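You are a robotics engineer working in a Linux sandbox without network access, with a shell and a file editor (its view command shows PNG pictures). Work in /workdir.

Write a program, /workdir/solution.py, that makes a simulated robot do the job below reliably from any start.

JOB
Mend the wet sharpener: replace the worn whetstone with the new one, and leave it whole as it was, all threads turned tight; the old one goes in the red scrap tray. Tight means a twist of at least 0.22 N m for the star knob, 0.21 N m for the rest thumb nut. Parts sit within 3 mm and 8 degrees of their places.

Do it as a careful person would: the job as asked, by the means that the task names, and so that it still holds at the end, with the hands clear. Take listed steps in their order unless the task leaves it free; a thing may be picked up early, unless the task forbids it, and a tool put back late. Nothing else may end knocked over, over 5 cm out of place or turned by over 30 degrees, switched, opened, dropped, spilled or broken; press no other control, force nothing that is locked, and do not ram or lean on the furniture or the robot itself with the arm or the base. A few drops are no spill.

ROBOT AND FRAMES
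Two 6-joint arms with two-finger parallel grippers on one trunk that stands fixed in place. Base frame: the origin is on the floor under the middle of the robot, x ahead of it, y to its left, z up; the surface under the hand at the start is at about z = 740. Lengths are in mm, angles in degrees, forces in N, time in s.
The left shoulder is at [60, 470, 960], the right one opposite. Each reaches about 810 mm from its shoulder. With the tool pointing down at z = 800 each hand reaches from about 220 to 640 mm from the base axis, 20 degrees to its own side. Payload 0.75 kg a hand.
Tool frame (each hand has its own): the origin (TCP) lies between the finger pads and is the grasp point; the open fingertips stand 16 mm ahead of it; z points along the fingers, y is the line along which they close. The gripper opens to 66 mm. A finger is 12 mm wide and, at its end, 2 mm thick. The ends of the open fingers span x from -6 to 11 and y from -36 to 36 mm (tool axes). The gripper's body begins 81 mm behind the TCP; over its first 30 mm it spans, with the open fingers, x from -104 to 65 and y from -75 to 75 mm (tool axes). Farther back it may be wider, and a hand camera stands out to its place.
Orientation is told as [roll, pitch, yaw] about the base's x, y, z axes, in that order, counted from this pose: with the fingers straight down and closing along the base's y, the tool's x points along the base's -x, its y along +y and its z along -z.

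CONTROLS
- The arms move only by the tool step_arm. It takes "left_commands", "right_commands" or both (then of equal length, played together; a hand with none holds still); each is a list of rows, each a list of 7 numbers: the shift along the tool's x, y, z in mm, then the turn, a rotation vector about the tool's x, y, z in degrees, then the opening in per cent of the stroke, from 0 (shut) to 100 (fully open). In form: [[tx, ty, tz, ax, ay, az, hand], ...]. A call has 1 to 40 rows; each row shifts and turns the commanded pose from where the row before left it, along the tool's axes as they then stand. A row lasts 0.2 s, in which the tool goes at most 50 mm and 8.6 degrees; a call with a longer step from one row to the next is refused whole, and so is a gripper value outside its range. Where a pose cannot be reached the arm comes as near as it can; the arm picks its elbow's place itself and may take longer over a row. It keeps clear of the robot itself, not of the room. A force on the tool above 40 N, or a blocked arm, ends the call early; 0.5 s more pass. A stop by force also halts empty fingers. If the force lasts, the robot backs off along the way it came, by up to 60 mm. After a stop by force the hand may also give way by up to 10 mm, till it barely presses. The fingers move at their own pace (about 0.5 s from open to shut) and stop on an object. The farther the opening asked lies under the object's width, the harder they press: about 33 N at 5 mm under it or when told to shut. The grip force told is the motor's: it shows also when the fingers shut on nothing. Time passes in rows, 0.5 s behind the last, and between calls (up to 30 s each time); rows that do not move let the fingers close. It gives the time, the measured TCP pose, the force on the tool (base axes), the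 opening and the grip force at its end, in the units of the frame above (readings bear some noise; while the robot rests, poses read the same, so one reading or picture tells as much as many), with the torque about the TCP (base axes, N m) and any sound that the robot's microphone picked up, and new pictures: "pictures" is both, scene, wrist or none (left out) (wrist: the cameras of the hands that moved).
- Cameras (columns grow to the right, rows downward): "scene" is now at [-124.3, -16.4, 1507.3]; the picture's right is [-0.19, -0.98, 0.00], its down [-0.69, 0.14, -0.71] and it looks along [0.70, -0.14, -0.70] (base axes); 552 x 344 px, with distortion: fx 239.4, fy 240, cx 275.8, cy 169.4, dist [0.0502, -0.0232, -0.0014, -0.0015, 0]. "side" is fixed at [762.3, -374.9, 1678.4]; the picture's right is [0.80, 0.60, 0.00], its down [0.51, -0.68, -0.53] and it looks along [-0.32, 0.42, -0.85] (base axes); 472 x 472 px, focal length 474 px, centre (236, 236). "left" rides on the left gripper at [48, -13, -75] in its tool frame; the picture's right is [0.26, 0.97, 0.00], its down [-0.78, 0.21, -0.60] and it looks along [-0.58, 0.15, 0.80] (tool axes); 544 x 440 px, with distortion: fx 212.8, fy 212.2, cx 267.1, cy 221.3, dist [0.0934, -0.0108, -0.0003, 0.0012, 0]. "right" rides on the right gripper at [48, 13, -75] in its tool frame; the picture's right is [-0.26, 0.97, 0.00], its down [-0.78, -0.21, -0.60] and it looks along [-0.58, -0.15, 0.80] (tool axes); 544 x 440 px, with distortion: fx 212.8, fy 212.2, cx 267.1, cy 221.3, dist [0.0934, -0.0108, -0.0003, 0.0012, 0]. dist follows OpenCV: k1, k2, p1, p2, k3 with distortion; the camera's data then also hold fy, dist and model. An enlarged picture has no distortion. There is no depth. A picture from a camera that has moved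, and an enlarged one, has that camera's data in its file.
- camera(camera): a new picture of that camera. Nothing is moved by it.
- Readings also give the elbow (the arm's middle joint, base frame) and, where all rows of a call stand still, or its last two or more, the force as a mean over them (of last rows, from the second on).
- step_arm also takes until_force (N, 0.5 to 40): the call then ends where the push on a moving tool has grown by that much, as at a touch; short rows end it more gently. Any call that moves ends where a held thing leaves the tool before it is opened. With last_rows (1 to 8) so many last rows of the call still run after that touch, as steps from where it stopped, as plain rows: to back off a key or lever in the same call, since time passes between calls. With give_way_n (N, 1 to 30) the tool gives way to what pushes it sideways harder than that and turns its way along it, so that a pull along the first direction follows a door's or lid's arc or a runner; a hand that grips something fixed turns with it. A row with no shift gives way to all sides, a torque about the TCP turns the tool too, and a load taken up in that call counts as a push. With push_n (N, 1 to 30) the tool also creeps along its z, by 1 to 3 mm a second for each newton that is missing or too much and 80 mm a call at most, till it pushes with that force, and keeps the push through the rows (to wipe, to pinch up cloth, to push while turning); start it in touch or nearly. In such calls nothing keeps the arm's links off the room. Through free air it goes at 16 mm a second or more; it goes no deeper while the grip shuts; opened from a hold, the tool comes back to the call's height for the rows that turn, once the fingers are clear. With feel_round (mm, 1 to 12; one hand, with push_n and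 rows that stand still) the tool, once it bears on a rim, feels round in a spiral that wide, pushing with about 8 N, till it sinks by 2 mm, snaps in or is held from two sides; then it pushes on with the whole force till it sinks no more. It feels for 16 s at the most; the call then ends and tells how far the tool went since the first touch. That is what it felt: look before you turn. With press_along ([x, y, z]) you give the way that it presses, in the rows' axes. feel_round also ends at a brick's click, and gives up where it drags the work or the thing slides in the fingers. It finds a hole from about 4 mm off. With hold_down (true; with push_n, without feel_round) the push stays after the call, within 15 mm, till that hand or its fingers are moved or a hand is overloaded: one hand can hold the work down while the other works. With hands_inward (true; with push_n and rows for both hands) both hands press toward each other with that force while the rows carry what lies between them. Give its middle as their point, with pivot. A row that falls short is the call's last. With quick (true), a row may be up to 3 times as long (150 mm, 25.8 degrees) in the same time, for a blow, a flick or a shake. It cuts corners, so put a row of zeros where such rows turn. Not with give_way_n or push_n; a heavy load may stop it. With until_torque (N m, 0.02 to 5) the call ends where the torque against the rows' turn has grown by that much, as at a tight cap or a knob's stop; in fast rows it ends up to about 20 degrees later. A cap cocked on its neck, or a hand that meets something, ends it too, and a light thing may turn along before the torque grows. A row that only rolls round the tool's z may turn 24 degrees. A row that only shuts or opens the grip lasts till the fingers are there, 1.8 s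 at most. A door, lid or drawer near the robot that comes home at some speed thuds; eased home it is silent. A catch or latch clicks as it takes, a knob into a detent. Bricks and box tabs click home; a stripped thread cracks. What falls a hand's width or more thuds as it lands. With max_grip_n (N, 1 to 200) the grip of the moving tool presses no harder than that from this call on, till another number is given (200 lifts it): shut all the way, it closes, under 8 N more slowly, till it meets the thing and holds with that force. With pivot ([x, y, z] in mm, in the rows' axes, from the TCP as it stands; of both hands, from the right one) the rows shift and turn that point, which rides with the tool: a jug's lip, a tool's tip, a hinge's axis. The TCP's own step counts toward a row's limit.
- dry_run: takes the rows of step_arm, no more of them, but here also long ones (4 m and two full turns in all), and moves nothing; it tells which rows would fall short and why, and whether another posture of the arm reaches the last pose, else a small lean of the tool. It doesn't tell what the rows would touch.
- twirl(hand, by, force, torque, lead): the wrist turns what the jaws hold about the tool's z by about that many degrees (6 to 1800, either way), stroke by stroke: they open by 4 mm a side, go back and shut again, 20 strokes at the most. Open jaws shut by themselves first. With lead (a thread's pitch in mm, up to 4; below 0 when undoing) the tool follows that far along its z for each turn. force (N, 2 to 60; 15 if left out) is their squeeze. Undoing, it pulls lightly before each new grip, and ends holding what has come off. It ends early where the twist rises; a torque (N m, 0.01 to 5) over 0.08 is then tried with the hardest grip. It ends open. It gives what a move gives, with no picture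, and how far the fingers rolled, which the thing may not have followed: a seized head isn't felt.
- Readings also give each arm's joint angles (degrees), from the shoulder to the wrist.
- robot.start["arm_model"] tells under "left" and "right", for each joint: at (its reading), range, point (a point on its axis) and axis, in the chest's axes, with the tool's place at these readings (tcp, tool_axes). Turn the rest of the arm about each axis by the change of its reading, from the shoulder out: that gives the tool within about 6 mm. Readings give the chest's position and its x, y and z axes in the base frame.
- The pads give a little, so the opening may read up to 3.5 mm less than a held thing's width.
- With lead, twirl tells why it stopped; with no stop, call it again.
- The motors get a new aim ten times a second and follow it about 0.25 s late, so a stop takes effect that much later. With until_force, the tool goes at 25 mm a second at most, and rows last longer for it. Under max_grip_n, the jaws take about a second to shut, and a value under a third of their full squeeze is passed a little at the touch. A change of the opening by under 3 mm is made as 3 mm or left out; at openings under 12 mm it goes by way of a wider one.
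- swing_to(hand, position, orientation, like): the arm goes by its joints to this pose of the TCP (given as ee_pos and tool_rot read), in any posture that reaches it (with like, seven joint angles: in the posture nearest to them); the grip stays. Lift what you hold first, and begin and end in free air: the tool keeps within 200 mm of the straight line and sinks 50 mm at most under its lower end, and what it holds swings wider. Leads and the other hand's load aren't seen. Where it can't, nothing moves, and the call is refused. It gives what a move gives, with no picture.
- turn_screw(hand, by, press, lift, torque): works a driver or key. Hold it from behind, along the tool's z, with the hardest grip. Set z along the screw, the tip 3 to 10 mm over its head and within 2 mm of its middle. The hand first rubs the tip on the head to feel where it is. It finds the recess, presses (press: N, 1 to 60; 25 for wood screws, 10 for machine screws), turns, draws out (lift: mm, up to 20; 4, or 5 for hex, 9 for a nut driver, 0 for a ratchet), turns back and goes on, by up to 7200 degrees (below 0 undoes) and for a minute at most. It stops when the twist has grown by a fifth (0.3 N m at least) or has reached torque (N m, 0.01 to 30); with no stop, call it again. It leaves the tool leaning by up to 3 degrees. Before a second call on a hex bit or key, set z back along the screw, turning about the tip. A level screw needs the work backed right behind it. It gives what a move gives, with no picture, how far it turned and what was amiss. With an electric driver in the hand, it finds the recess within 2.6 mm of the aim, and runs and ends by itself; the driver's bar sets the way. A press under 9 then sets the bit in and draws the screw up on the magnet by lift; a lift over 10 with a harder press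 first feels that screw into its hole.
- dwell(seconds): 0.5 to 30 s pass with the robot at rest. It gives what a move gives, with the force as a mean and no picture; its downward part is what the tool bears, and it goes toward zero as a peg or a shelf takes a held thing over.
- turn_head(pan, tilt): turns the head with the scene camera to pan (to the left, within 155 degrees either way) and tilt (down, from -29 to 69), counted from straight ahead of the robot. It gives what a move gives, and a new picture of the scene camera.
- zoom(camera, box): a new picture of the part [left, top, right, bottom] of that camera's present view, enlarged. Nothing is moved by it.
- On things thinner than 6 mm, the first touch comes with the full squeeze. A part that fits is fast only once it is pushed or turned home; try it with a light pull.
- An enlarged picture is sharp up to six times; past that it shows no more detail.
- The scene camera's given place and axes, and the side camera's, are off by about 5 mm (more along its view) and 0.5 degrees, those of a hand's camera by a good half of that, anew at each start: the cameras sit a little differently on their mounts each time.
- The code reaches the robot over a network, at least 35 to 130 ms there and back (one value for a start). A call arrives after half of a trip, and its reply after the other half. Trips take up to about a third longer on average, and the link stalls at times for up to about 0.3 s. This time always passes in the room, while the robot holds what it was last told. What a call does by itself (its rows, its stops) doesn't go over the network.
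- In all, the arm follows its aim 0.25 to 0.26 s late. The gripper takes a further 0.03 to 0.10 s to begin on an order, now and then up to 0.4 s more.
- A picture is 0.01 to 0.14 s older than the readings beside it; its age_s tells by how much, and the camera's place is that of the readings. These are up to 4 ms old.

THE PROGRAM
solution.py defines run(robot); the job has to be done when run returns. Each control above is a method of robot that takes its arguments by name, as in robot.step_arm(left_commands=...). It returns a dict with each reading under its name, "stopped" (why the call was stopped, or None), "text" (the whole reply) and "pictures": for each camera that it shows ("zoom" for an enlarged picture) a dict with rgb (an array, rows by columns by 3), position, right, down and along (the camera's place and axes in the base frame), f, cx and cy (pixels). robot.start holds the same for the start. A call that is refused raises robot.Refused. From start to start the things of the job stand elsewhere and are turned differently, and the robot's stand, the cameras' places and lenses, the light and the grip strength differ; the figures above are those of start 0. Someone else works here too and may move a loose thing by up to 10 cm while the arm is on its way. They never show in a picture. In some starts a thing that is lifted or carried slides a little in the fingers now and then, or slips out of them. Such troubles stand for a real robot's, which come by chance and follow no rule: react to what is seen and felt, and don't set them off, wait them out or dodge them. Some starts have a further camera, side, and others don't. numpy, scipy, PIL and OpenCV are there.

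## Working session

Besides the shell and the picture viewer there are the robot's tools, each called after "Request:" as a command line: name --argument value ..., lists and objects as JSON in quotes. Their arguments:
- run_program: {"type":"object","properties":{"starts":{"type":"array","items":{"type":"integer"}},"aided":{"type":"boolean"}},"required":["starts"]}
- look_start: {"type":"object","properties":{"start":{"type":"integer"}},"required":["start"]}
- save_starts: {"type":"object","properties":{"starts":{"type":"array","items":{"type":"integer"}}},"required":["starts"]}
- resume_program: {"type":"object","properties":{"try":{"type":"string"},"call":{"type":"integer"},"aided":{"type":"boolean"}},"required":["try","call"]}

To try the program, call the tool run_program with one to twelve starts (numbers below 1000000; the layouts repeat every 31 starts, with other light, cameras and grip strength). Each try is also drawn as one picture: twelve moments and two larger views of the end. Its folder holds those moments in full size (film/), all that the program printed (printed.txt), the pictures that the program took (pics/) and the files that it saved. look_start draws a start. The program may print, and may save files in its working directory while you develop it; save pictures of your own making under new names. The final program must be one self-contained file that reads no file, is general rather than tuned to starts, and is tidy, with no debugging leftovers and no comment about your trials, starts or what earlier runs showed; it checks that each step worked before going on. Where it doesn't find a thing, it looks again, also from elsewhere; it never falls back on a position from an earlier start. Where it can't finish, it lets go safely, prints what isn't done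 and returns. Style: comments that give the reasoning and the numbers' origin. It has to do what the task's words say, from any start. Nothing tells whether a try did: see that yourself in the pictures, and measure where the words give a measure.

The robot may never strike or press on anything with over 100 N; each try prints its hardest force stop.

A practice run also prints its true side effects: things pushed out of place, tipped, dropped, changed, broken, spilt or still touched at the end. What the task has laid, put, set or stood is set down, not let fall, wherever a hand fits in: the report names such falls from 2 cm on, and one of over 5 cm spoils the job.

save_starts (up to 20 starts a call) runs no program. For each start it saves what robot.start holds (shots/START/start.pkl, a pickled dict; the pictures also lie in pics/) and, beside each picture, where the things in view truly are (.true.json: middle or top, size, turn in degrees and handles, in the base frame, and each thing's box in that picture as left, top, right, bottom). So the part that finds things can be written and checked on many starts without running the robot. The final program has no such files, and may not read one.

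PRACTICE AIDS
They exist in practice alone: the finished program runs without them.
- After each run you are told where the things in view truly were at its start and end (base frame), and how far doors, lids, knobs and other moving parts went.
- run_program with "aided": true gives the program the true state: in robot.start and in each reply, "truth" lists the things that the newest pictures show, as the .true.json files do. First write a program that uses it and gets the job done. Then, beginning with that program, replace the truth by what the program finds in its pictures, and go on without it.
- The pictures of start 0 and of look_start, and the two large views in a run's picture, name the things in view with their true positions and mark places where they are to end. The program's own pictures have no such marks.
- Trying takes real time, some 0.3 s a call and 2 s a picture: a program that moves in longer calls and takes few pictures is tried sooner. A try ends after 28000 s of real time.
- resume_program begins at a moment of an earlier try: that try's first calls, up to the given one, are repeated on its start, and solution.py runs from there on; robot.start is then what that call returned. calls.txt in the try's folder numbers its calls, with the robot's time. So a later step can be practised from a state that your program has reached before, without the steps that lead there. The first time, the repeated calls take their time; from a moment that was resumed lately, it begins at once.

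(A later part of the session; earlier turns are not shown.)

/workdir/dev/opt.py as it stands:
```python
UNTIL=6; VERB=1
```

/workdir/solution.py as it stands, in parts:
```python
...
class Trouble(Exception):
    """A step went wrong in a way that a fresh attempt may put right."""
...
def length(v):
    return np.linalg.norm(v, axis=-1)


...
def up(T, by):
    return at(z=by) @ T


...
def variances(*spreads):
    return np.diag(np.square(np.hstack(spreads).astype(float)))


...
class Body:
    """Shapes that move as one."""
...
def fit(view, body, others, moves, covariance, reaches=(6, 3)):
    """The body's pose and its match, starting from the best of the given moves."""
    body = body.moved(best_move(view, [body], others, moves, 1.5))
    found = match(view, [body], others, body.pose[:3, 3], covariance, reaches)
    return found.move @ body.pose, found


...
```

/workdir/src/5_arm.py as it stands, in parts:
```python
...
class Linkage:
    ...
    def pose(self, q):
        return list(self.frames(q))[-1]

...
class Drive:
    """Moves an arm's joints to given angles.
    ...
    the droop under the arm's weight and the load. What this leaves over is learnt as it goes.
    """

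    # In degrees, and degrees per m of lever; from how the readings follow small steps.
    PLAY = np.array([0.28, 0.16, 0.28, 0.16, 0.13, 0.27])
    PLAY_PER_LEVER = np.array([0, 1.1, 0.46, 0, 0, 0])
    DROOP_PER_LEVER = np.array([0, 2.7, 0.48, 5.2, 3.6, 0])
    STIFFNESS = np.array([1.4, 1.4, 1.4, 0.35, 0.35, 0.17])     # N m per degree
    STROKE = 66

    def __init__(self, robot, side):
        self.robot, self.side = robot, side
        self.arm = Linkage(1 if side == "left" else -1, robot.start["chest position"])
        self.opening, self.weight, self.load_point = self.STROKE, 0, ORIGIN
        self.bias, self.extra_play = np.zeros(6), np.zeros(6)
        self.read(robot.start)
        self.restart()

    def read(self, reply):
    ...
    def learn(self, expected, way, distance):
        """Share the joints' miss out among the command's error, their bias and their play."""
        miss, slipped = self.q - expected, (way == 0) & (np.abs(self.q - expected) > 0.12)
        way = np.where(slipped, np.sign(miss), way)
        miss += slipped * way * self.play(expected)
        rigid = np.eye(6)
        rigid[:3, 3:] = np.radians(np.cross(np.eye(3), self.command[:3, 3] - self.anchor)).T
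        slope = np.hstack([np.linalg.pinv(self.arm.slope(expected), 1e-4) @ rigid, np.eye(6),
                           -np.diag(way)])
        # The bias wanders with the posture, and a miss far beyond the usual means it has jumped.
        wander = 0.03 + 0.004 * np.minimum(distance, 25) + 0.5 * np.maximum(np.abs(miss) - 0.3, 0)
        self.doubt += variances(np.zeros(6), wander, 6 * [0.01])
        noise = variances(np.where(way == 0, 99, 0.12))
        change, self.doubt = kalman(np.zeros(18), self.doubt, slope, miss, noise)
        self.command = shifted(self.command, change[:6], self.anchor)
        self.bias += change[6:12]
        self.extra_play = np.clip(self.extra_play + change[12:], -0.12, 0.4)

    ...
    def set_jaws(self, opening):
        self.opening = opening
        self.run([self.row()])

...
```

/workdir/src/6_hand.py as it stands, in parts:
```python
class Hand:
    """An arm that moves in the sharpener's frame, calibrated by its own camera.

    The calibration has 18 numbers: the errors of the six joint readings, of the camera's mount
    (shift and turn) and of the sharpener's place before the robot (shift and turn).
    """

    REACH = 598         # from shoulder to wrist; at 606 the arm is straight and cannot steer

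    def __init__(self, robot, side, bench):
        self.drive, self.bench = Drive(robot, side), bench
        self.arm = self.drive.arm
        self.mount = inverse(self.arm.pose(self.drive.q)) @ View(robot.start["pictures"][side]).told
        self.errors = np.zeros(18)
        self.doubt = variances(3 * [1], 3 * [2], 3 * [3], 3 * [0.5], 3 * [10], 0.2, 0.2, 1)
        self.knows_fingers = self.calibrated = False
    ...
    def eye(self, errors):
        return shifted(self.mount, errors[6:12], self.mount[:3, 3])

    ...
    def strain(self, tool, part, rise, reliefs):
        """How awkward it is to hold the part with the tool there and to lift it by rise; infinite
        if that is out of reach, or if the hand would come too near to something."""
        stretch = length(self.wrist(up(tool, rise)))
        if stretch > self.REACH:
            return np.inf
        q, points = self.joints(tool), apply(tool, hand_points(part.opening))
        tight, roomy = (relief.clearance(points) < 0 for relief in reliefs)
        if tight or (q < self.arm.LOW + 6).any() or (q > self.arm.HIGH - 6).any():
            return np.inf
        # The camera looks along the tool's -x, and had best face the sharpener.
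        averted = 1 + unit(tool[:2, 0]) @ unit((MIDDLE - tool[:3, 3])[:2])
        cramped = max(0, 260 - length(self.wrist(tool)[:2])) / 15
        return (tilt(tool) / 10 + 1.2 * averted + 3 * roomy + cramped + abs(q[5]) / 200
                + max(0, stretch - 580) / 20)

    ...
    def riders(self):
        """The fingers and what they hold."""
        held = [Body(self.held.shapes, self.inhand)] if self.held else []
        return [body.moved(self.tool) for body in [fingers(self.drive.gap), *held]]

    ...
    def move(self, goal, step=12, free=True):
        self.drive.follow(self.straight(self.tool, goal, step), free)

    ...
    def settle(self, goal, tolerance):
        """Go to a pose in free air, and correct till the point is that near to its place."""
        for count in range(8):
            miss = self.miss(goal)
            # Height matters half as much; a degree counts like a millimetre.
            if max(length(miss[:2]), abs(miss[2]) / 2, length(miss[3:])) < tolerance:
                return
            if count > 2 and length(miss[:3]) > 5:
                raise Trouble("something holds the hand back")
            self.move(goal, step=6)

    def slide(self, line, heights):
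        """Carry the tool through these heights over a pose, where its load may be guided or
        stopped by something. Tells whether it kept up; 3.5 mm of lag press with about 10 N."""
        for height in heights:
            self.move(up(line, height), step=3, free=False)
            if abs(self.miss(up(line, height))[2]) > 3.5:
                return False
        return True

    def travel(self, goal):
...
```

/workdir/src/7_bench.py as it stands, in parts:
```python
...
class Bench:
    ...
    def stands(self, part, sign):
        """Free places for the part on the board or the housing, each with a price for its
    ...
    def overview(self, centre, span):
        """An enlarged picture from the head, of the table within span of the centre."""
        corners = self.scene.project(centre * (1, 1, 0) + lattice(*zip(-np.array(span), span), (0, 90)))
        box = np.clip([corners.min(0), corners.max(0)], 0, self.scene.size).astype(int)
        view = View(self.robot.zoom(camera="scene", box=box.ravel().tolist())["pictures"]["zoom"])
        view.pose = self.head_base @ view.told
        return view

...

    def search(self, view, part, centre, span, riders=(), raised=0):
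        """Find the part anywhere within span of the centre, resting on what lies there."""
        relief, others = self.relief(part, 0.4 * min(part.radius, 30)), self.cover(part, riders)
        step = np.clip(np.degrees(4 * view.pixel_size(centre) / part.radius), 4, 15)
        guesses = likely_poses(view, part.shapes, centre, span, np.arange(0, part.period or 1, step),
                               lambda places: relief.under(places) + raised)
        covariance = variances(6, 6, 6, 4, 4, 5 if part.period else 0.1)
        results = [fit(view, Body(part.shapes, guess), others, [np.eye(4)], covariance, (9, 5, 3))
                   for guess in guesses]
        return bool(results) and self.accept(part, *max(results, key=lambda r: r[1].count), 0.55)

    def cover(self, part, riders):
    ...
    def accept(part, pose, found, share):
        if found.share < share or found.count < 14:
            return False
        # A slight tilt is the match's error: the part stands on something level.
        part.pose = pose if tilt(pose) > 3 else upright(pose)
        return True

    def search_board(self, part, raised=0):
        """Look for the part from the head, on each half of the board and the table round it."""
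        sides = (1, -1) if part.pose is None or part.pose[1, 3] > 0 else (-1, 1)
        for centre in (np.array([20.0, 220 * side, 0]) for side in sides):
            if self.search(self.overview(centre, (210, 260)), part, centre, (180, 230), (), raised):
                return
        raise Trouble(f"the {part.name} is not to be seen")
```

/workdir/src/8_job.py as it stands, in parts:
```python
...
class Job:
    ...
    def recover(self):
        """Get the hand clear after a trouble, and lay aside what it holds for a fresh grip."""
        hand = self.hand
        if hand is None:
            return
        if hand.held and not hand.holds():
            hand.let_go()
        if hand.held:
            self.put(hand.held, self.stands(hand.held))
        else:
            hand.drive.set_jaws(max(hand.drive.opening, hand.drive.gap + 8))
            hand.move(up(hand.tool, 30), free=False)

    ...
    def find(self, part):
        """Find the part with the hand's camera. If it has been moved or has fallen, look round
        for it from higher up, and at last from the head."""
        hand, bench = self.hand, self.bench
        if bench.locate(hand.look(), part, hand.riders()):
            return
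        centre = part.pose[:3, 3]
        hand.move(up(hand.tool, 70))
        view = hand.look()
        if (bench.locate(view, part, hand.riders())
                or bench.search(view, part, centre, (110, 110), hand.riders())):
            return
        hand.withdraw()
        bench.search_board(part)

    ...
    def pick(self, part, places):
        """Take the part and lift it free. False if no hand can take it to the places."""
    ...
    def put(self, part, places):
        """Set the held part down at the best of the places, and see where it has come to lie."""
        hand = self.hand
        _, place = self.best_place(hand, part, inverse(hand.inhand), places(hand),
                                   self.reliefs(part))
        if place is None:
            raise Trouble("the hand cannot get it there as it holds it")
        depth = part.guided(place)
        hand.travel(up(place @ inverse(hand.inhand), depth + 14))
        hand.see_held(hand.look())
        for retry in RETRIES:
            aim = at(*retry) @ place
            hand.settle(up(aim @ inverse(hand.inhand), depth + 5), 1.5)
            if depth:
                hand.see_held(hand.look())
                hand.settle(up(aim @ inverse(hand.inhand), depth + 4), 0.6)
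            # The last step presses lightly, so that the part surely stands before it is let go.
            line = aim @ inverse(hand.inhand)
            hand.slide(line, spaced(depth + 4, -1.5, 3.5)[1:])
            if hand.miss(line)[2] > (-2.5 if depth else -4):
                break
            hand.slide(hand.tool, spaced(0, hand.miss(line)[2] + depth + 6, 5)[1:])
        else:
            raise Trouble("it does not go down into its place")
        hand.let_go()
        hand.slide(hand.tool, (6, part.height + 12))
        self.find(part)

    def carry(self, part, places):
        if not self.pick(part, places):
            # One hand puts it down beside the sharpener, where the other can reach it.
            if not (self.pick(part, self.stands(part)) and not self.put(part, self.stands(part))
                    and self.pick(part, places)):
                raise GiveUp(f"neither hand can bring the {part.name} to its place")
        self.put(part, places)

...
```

```bash
cd /workdir && python - <<'EOF'
import re
def sub(f,a,b,n=1):
    s=open(f).read(); assert s.count(a)>=1,(f,a); open(f,'w').write(s.replace(a,b) if n==0 else s.replace(a,b,n))
f='src/5_arm.py'
sub(f,'''    STROKE = 66
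''','''    JITTER = 0.5        # each new command lands about this far (mm) from where it is sent
    STROKE = 66
''')
sub(f,'''        slope = np.hstack([np.linalg.pinv(self.arm.slope(expected), 1e-4) @ rigid, np.eye(6),
                           -np.diag(way)])
        # The bias wanders with the posture, and a miss far beyond the usual means it has jumped.
        wander = 0.03 + 0.004 * np.minimum(distance, 25) + 0.5 * np.maximum(np.abs(miss) - 0.3, 0)
        self.doubt += variances(np.zeros(6), wander, 6 * [0.01])
        noise = variances(np.where(way == 0, 99, 0.12))
''','''        gearing = np.linalg.pinv(self.arm.slope(expected), 1e-4)
        slope = np.hstack([gearing @ rigid, np.eye(6), -np.diag(way)])
        # The straighter the arm, the farther its joints turn for the command's jitter.
        scatter = np.hypot(0.1, self.JITTER * length(gearing[:, :3]))
        # The bias wanders with the posture, and a miss far beyond the usual means it has jumped.
        jump = np.maximum(np.abs(miss) - 3 * scatter, 0)
        self.doubt += variances(np.zeros(6), 0.02 + 0.004 * np.minimum(distance, 25) + jump / 2,
                                6 * [0.01])
        noise = variances(np.where(way == 0, 99, scatter))
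''')
f='src/6_hand.py'
sub(f,"REACH = 598 ","REACH = 593 ")
sub(f,"max(0, stretch - 580) / 20)","max(0, stretch - 550) / 20)")
sub(f,'''        for count in range(8):
            miss = self.miss(goal)
            # Height matters half as much; a degree counts like a millimetre.
            if max(length(miss[:2]), abs(miss[2]) / 2, length(miss[3:])) < tolerance:
                return
            if count > 2 and length(miss[:3]) > 5:
                raise Trouble("something holds the hand back")
''','''        far = 0
        for _ in range(8):
            miss = self.miss(goal)
            # Height and lean matter less, and a stretched arm cannot keep them any better.
            if length(miss[:2]) < tolerance and abs(miss[2]) < 2.2 and length(miss[3:]) < 1.2:
                return
            far = far + 1 if length(miss[:3]) > 5 else 0
            if far > 4:
                raise Trouble("something holds the hand back")
''')
sub(f,'''        for height in heights:
            self.move(up(line, height), step=3, free=False)
            if abs(self.miss(up(line, height))[2]) > 3.5:
                return False
        return True
''','''        for goal in (up(line, height) for height in heights):
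            way = np.sign(self.miss(goal)[2])
            for _ in range(3):      # jitter alone can leave it behind, but not time after time
                self.move(goal, step=3, free=False)
                if way * self.miss(goal)[2] < 3.5:
                    break
            else:
                return False
        return True
''')
f='src/7_bench.py'
sub(f,'''    def search(self, view, part, centre, span, riders=(), raised=0):
        """Find the part anywhere within span of the centre, resting on what lies there."""
''','''    def candidates(self, view, part, centre, span, riders=(), raised=0):
        """Fits of the part anywhere within span of the centre, resting on what lies there."""
''')
sub(f,'''        results = [fit(view, Body(part.shapes, guess), others, [np.eye(4)], covariance, (9, 5, 3))
                   for guess in guesses]
        return bool(results) and self.accept(part, *max(results, key=lambda r: r[1].count), 0.55)
''','''        return [fit(view, Body(part.shapes, guess), others, [np.eye(4)], covariance, (9, 5, 3))
                for guess in guesses]

    def choose(self, part, fits):
        return bool(fits) and self.accept(part, *max(fits, key=lambda one: one[1].count), 0.55)
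''')
sub(f,'''        sides = (1, -1) if part.pose is None or part.pose[1, 3] > 0 else (-1, 1)
        for centre in (np.array([20.0, 220 * side, 0]) for side in sides):
            if self.search(self.overview(centre, (210, 260)), part, centre, (180, 230), (), raised):
                return
        raise Trouble(f"the {part.name} is not to be seen")
''','''        fits = []
        for centre in np.array([(20.0, 220, 0), (20, -220, 0)]):
            view = self.overview(centre, (210, 260))
            fits += self.candidates(view, part, centre, (180, 230), (), raised)
        if not self.choose(part, fits):
            raise Trouble(f"the {part.name} is not to be seen")
''')
f='src/8_job.py'
sub(f,"or bench.search(view, part, centre, (110, 110), hand.riders())):","or bench.choose(part, bench.candidates(view, part, centre, (110, 110), hand.riders()))):")
sub(f,"hand.drive.set_jaws(max(hand.drive.opening, hand.drive.gap + 8))","hand.drive.set_jaws(np.clip(hand.drive.gap + 8, hand.drive.opening, Drive.STROKE))")
sub(f,'''            if not (self.pick(part, self.stands(part)) and not self.put(part, self.stands(part))
                    and self.pick(part, places)):
                raise''','''            if self.pick(part, self.stands(part)):
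                self.put(part, self.stands(part))
            if not self.pick(part, places):
                raise''')
sub(f,"depth + 4), 0.6)","depth + 4), 0.8)")
f='dev/hooks.py'
EOF
echo "UNTIL=9; VERB=1" > dev/opt.py; ./build.sh dev/hooks.py dev/opt.py; python -c "import ast;ast.parse(open('/workdir/solution.py').read())"; nproc; free -g
```

```text
2
               total        used        free      shared  buff/cache   available
Mem:               3           0           3           0           0           3
Swap:              0           0           0
```

Request:
run_program --starts '[0,5,2]' --aided true

```text
start 0: the program ran to its end; ended at 500 s after 283 calls; force stops 0; side effects: none; picture: runs/026_start0/film.png
truly, at the start (base frame, mm): new whetstone middle [500.0, 325.0, 774.0], turned -90.0 degrees; stone flange middle [415.0, 50.0, 864.0], turned -90.0 degrees; tool rest middle [368.0, 50.0, 874.0], turned -90.0 degrees; drip feeder middle [507.0, 50.0, 891.0], turned -90.0 degrees; star knob middle [415.0, 50.0, 881.0], turned -90.0 degrees; rest thumb nut middle [368.0, 145.0, 881.0], turned -90.0 degrees; rest thumb nut middle [368.0, -45.0, 881.0], turned -90.0 degrees; worn whetstone middle [415.0, 50.0, 847.0], turned -90.0 degrees; red scrap tray top [485.0, -225.0, 756.0], turned 90.0 degrees; wet sharpener middle [440.0, 50.0, 820.0], turned -90.0 degrees; sharpener board middle [445.0, 50.0, 752.0], turned -90.0 degrees; red scrap tray middle [485.0, -225.0, 763.0], turned -90.0 degrees
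truly, at the end (base frame, mm): new whetstone middle [500.0, 325.0, 774.0], turned -90.0 degrees; stone flange middle [415.0, 50.0, 864.0], turned -90.0 degrees; tool rest middle [377.0, 332.0, 761.0], turned -90.0 degrees; drip feeder middle [324.0, 390.0, 788.0], turned 0.0 degrees; star knob middle [415.0, 50.0, 881.0], turned -90.0 degrees; rest thumb nut middle [319.0, 247.0, 760.0], turned 92.0 degrees; rest thumb nut middle [319.0, -186.0, 760.0], turned 45.0 degrees; worn whetstone middle [415.0, 50.0, 847.0], turned -90.0 degrees; red scrap tray top [485.0, -225.0, 756.0], turned 90.0 degrees; wet sharpener middle [440.0, 50.0, 820.0], turned -90.0 degrees; sharpener board middle [445.0, 50.0, 752.0], turned -90.0 degrees; green boot sock middle [475.0, 708.0, 743.0], its own corners (two of the hem, then the upper outer ends) [[303.0, 753.0, 746.0], [476.0, 622.0, 741.0], [663.0, 716.0, 742.0], [624.0, 787.0, 745.0]], the middle of its top edge [462.0, 720.0, 742.0], 100% lying open; sharpener leaflet middle [751.0, 140.0, 873.0], turned -100.0 degrees; yellow polishing cloth middle [711.0, 598.0, 757.0], its own corners [[746.0, 572.0, 740.0], [786.0, 640.0, 742.0], [605.0, 658.0, 741.0], [709.0, 480.0, 741.0]], 32% lying open
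0.19 -0.04 -0.31] F [-2.6, -4.0, 0.7]
 251   slide True 6:(0.9,0.2,0.2) 28:(0.9,0.1,0.3) rot [ 0.09 -0.33 -0.51] F [-0.4, -0.2, -2.1]
 252   look r 0.9 19 innov [-0.79 -0.24  0.52  0.01  0.13 -0.32] at [ -96. -236.   37.]
 252   seen right thumb nut 0.85 41 [ -96.5  -238.1     2.57] err [-0.3 -2.1  2.6] yaw 0.3/135.0 tilt 1.2/0
 252 ===== 8 take off the tool rest t 447.5 wall 575
 253   travel [-152. -590.  290.] tilt 2 yaw 0 miss [ 0.64 -0.62  0.24 -0.2  -0.1  -0.69] bias [-0.05 -0.05  0.24 -0.1  -0.12 -0.08] play [ 0.05 -0.01  0.05 -0.06 -0.03  0.1 ]
 254   travel [-47.  -2. 171.] tilt 0 yaw -90 miss [ 2.33  2.06  0.47 -0.08 -0.12  0.03] bias [ 0.18 -0.21  0.04  0.17  0.04 -0.31] play [ 0.06  0.01 -0.06 -0.1   0.03 -0.05]
 255   look l 0.88 661 innov [-0.14  0.81  0.03 -0.3  -0.03 -0.08] at [-49.  -1. 159.]
 255   seen tool rest 0.93 143 [-47.25  -5.99 115.04] err [-0.4 -6.   2.8] yaw -0.0/0.0 tilt 0.9/0 BAD
 256   settle 1 tol 1.5 [ 1.29 -4.53 -2.97] -> [-0.22 -1.18 -0.25 -0.12  0.15 -0.11]
 258   slide True 15:(-0.6,-1.3,-0.2) 4:(-0.2,-1.8,-0.3) rot [-0.35  0.06 -0.08] F [0.0, 0.3, 0.4]
 259   look l 0.86 634 innov [-0.18  0.18 -0.37 -0.13 -0.15 -0.04] at [-47.  -3. 135.]
 259   seen tool rest 0.87 137 [-46.98  -5.99 113.72] err [-0.1 -6.1  1.5] yaw 0.1/0.0 tilt 1.0/0 BAD
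 263   settle 4 tol 0.9 [ 0.28 -2.97 -5.8 ] -> [-0.4   0.1   0.    0.09  0.05 -0.05]
 265   took tool rest 5.4 33.2 [ 1.75  0.02 26.99]
 272   slide True 4:(-0.1,-0.5,-0.9) 9:(-0.4,0.1,-1.3) 13:(-0.7,0.5,-3.1) 17:(0.1,-0.3,-1.6) 22:(-0.6,0.2,-1.6) 26:(0.8,-0.7,-1.8) 30:(-0.2,-0.6,-2.1) rot [-0.08  0.09 -0.16] F [-2.4, 4.1, -1.5]
 274   travel [-38. 273.  41.] tilt 0 yaw -90 miss [-0.99  1.32 -1.56  0.22  0.04  0.41] bias [ 0.17 -0.43  0.14  0.13  0.22 -0.47] play [ 0.07  0.01 -0.05 -0.08  0.   -0.06]
 275   look l 1.0 10 innov [-0.46 -0.03  0.16 -0.01  0.09 -0.02] at [-37. 274.  15.]
 275   held tool rest 0.88 94 [ 0.   -0.05 -0.01 -0.75  0.42  0.06] err [ 0.2 -7.   0.9] yaw -0.2/0.0 tilt 0.8/0 BAD
 276   settle 1 tol 1.5 [ -1.32   0.94 -10.11] -> [-0.28 -0.65 -0.82 -0.2   0.07 -0.31]
 278   slide True 1:(0.1,0.1,0.5) -2:(0.0,0.2,-1.8) rot [ 0.03 -0.06  0.12] F [-3.9, 2.1, 15.4]
 282   slide True 6:(0.3,-0.3,1.6) 32:(0.4,-0.5,1.2) rot [-0.09 -0.09  0.03] F [-0.1, -0.1, -2.2]
 283   look l 1.0 15 innov [-0.17 -0.    0.02  0.    0.03 -0.02] at [-38. 275.  47.]
 283   seen tool rest 0.92 146 [-38.   274.84   2.01] err [-0.1 -7.1  2.8] yaw 0.1/0.0 tilt 0.6/0 BAD
 283 END t 499.6 wall 629

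start 5: the program ran to its end; ended at 455 s after 247 calls; force stops 0; side effects: none; picture: runs/026_start5/film.png
truly, at the start (base frame, mm): new whetstone middle [550.0, 125.0, 774.0], turned -90.0 degrees; stone flange middle [465.0, -150.0, 864.0], turned -90.0 degrees; tool rest middle [418.0, -150.0, 874.0], turned -90.0 degrees; drip feeder middle [557.0, -150.0, 891.0], turned -90.0 degrees; star knob middle [465.0, -150.0, 881.0], turned -90.0 degrees; rest thumb nut middle [418.0, -55.0, 881.0], turned -90.0 degrees; rest thumb nut middle [418.0, -245.0, 881.0], turned -90.0 degrees; worn whetstone middle [465.0, -150.0, 847.0], turned -90.0 degrees; red scrap tray top [535.0, -425.0, 756.0], turned 90.0 degrees; wet sharpener middle [490.0, -150.0, 820.0], turned -90.0 degrees; sharpener board middle [495.0, -150.0, 752.0], turned -90.0 degrees
truly, at the end (base frame, mm): new whetstone middle [550.0, 125.0, 774.0], turned -90.0 degrees; stone flange middle [465.0, -150.0, 864.0], turned -90.0 degrees; tool rest middle [418.0, -150.0, 874.0], turned -90.0 degrees; drip feeder middle [377.0, -487.0, 788.0], turned 180.0 degrees; star knob middle [465.0, -150.0, 881.0], turned -90.0 degrees; rest thumb nut middle [372.0, -347.0, 760.0], turned 88.0 degrees; rest thumb nut middle [372.0, -386.0, 760.0], turned 62.0 degrees; worn whetstone middle [465.0, -150.0, 847.0], turned -90.0 degrees; red scrap tray top [535.0, -425.0, 756.0], turned 90.0 degrees; green boot sock middle [525.0, 508.0, 743.0], its own corners (two of the hem, then the upper outer ends) [[353.0, 553.0, 746.0], [526.0, 422.0, 741.0], [713.0, 516.0, 742.0], [674.0, 586.0, 745.0]], the middle of its top edge [512.0, 520.0, 742.0], 100% lying open; green boot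 sock middle [525.0, 636.0, 743.0], its own corners (two of the hem, then the upper outer ends) [[353.0, 681.0, 746.0], [526.0, 550.0, 741.0], [713.0, 644.0, 742.0], [674.0, 714.0, 745.0]], the middle of its top edge [512.0, 648.0, 742.0], 100% lying open; red scrap tray middle [535.0, -425.0, 763.0], turned -90.0 degrees
.] tilt 0 yaw 45 miss [ 0.78 -0.34  0.3  -0.04 -0.27 -0.04] bias [ 0.16 -0.47  0.56  0.15 -0.06 -0.04] play [ 0.12  0.06  0.12 -0.01 -0.02  0.1 ]
 224   look r 0.87 500 innov [ 0.4   0.16  0.63 -0.27  0.04  0.15] at [-49. -95. 169.]
 224   seen right thumb nut 0.77 37 [-46.77 -95.99 128.49] err [ 0.2 -1.   0.5] yaw -0.0/136.0 tilt 0.4/0
 225   settle 1 tol 1.5 [ 1.97 -0.54 -8.11] -> [-0.25 -0.16  1.22  0.1  -0.04 -0.06]
 227   slide True 13:(-0.4,0.2,1.2) 4:(0.0,0.3,0.7) rot [ 0.12  0.06 -0.06] F [0.9, 0.0, 1.4]
 228   look r 0.87 487 innov [ 0.52  0.51  1.06 -0.44 -0.35  0.07] at [-48. -97. 141.]
 228   seen right thumb nut 0.84 48 [-46.95 -96.13 128.37] err [ 0.1 -1.   0.4] yaw 0.0/136.0 tilt 1.3/0
 229   settle 1 tol 0.9 [ 1.28  0.77 -2.89] -> [-0.54 -0.68  0.19  0.01 -0.04  0.  ]
 231   took right thumb nut 27.7 32.9 [ 2.73 -0.43 20.29]
 235   slide True 4:(-0.2,-0.3,0.1) 8:(0.1,-0.3,-0.9) 12:(-0.4,1.0,0.6) 16:(0.2,0.8,0.2) rot [ 0.23 -0.02  0.28] F [-0.6, 0.6, -3.9]
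 237   travel [ -93. -235.   34.] tilt 0 yaw 60 miss [ 0.68 -1.69 -0.13 -0.02 -0.09 -0.38] bias [ 0.15 -0.33  0.4   0.14 -0.01 -0.06] play [ 0.09  0.05  0.15 -0.02 -0.02  0.09]
 238   look r 0.0 0 innov [0. 0. 0. 0. 0. 0.] at [ -95. -236.   14.]
 238   held right thumb nut 0.8 47 [ 0.03  0.36  0.77 -0.69  1.17  0.01] err [-0.7 -1.1 -0.7] yaw 15.1/152.0 tilt 1.4/0
 239   settle 1 tol 1.5 [ 0.84 -1.79 -8.35] -> [ 0.64 -0.9   0.62  0.18 -0.17  0.14]
 241   slide True 1:(0.5,0.1,0.2) -2:(-1.5,-0.7,-1.4) rot [-0.09  0.5   0.04] F [-1.5, -0.4, 1.1]
 245   slide True 6:(-0.5,0.0,-0.4) 28:(-0.8,0.1,-1.2) rot [0.03 0.1  0.19] F [-0.9, -0.4, -3.6]
 246   look r 0.86 25 innov [-0.25 -0.61 -0.26 -0.11  0.07 -0.26] at [ -90. -236.   40.]
 246   seen right thumb nut 0.88 43 [ -93.61 -237.45    2.26] err [-0.5 -1.4  2.3] yaw 15.0/152.0 tilt 0.5/0
 246 ===== 8 take off the tool rest t 445.2 wall 575
Giving up: neither hand can bring the tool rest to its place. Not done: take off the tool rest; take off the star knob; take off the stone flange; put the worn stone in the scrap tray; fit the new stone; fit the stone flange; fit the star knob; tighten the star knob; fit the tool rest; fit the right thumb nut; tighten the right thumb nut; fit the left thumb nut; tighten the left thumb nut; fit the drip feeder.
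 247   travel [-205. -392.  287.] tilt 1 yaw -1 miss [ 3.27  0.56 -1.99  0.06  0.17 -0.23] bias [ 0.06 -0.77  0.34  0.13  0.25 -0.17] play [ 0.1   0.03  0.16 -0.01 -0.04  0.13]
 247 END t 455.2 wall 588

start 2: the program ran to its end; ended at 490 s after 284 calls; force stops 0; side effects: none; picture: runs/026_start2/film.png
truly, at the start (base frame, mm): new whetstone middle [500.0, 275.0, 774.0], turned -90.0 degrees; stone flange middle [415.0, 0.0, 864.0], turned -90.0 degrees; tool rest middle [368.0, 0.0, 874.0], turned -90.0 degrees; drip feeder middle [507.0, 0.0, 891.0], turned -90.0 degrees; star knob middle [415.0, 0.0, 881.0], turned -90.0 degrees; rest thumb nut middle [368.0, 95.0, 881.0], turned -90.0 degrees; rest thumb nut middle [368.0, -95.0, 881.0], turned -90.0 degrees; worn whetstone middle [415.0, 0.0, 847.0], turned -90.0 degrees; red scrap tray top [485.0, -275.0, 756.0], turned 90.0 degrees; wet sharpener middle [440.0, 0.0, 820.0], turned -90.0 degrees; sharpener board middle [445.0, 0.0, 752.0], turned -90.0 degrees; red scrap tray middle [485.0, -275.0, 763.0], turned -90.0 degrees
truly, at the end (base frame, mm): new whetstone middle [500.0, 275.0, 774.0], turned -90.0 degrees; stone flange middle [415.0, 0.0, 864.0], turned -90.0 degrees; tool rest middle [369.0, 267.0, 761.0], turned -90.0 degrees; drip feeder middle [326.0, -339.0, 788.0], turned 180.0 degrees; star knob middle [415.0, 0.0, 881.0], turned -90.0 degrees; rest thumb nut middle [320.0, 196.0, 760.0], turned 18.0 degrees; rest thumb nut middle [321.0, -235.0, 760.0], turned 34.0 degrees; worn whetstone middle [415.0, 0.0, 847.0], turned -90.0 degrees; red scrap tray top [485.0, -275.0, 756.0], turned 90.0 degrees; wet sharpener middle [440.0, 0.0, 820.0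], turned -90.0 degrees; sharpener board middle [445.0, 0.0, 752.0], turned -90.0 degrees; green boot sock middle [475.0, 658.0, 743.0], its own corners (two of the hem, then the upper outer ends) [[303.0, 703.0, 746.0], [476.0, 572.0, 741.0], [663.0, 666.0, 742.0], [624.0, 736.0, 745.0]], the middle of its top edge [462.0, 670.0, 742.0], 100% lying open; yellow polishing cloth middle [711.0, 547.0, 757.0], its own corners [[746.0, 522.0, 740.0], [786.0, 590.0, 742.0], [605.0, 608.0, 741.0], [709.0, 429.0, 741.0]], 32% lying open
,-0.6) -2:(0.2,-1.9,-2.0) rot [-0.12 -0.01 -0.08] F [-1.2, -0.6, 7.7]
 252   slide True 6:(0.1,-0.3,-0.3) 28:(-0.9,-0.8,-0.8) rot [-0.07  0.09 -0.01] F [0.9, -0.4, -3.1]
 253   look r 0.77 34 innov [ 0.73  0.   -0.77 -0.17 -0.03 -0.08] at [ -90. -232.   39.]
 253   seen right thumb nut 0.88 42 [ -92.57 -234.38   -1.99] err [ 1.4  0.6 -2. ] yaw 0.1/124.0 tilt 0.7/0
 253 ===== 8 take off the tool rest t 439.1 wall 577
 254   travel [-156. -544.  288.] tilt 2 yaw -1 miss [ 0.84 -2.07  2.2  -0.27  0.03 -0.65] bias [ 0.17 -0.32  0.42 -0.17  0.24  0.22] play [-0.02  0.03  0.01 -0.03 -0.02  0.06]
 255   travel [-47.  -2. 171.] tilt 0 yaw -90 miss [ 0.78  0.91  0.31  0.03  0.02 -0.1 ] bias [-0.04  0.09  0.09  0.12  0.13 -0.28] play [-0.01  0.1   0.05 -0.07  0.02  0.06]
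 256   look l 0.87 737 innov [ 0.02  1.09 -0.43 -0.57 -0.09 -0.01] at [-48.  -1. 163.]
 256   seen tool rest 0.93 186 [-47.09   1.54 114.34] err [-0.3  1.5  2.1] yaw 0.1/0.0 tilt 1.1/0
 257   settle 1 tol 1.5 [ 0.67  2.97 -8.  ] -> [-0.19 -0.25 -1.12 -0.27  0.07  0.15]
 259   slide True 15:(0.1,-0.2,-0.8) 4:(-0.2,-0.6,0.8) rot [-0.16  0.04 -0.11] F [-0.2, 0.9, 0.6]
 260   look l 0.83 690 innov [-0.49  0.25 -0.59  0.19 -0.26 -0.15] at [-47.   2. 132.]
 260   seen tool rest 0.91 198 [-46.92   6.01 114.19] err [-0.4  6.2  1.9] yaw -0.2/0.0 tilt 2.8/0 BAD
 262   settle 2 tol 0.9 [-0.26  3.52 -2.72] -> [-0.12 -0.61  0.1  -0.14  0.05  0.16]
 264   took tool rest 5.3 32.9 [ 1.76  0.48 26.35]
 270   slide True 5:(-0.8,0.6,-4.0) 10:(-0.5,0.6,-1.4) 15:(-0.8,0.7,-2.7) 20:(-0.8,0.9,-2.5) 25:(-1.7,2.2,-3.7) 30:(-0.5,0.1,0.8) rot [-0.14  0.01  0.03] F [3.3, -4.3, -2.5]
 272   travel [-46. 273.  40.] tilt 0 yaw -90 miss [-0.49  2.95 -0.89 -0.01 -0.04 -0.28] bias [-0.07 -0.02  0.06 -0.01  0.17 -0.04] play [-0.04  0.08  0.06 -0.08  0.01  0.01]
 273   look l 1.0 12 innov [-1.    0.02  0.32  0.01  0.2   0.02] at [-44. 272.  14.]
 273   held tool rest 0.77 89 [ 0.01 -0.25 -0.47 -1.82 -0.82  0.18] err [0.3 5.8 2.6] yaw 0.1/0.0 tilt 2.1/0 BAD
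 275   settle 2 tol 1.5 [-1.59  3.33 -9.83] -> [ 0.75  0.33  0.23  0.09 -0.2  -0.04]
 279   slide False 1:(-0.4,0.7,-1.2) -2:(-0.6,0.8,-3.8) rot [0.13 0.21 0.15] F [-3.2, 1.9, 10.4]
 283   slide True 6:(0.2,-0.1,1.3) 32:(-1.9,1.2,-0.5) rot [-0.14  0.34 -0.03] F [1.1, -0.4, -2.2]
 284   look l 1.0 20 innov [-0.23  0.26 -0.24  0.13  0.08  0.07] at [-43. 273.  50.]
 284   seen tool rest 0.99 186 [-45.21 267.68   1.23] err [0.8 0.6 2. ] yaw -0.1/0.0 tilt 0.4/0
 284 END t 489.6 wall 637
```

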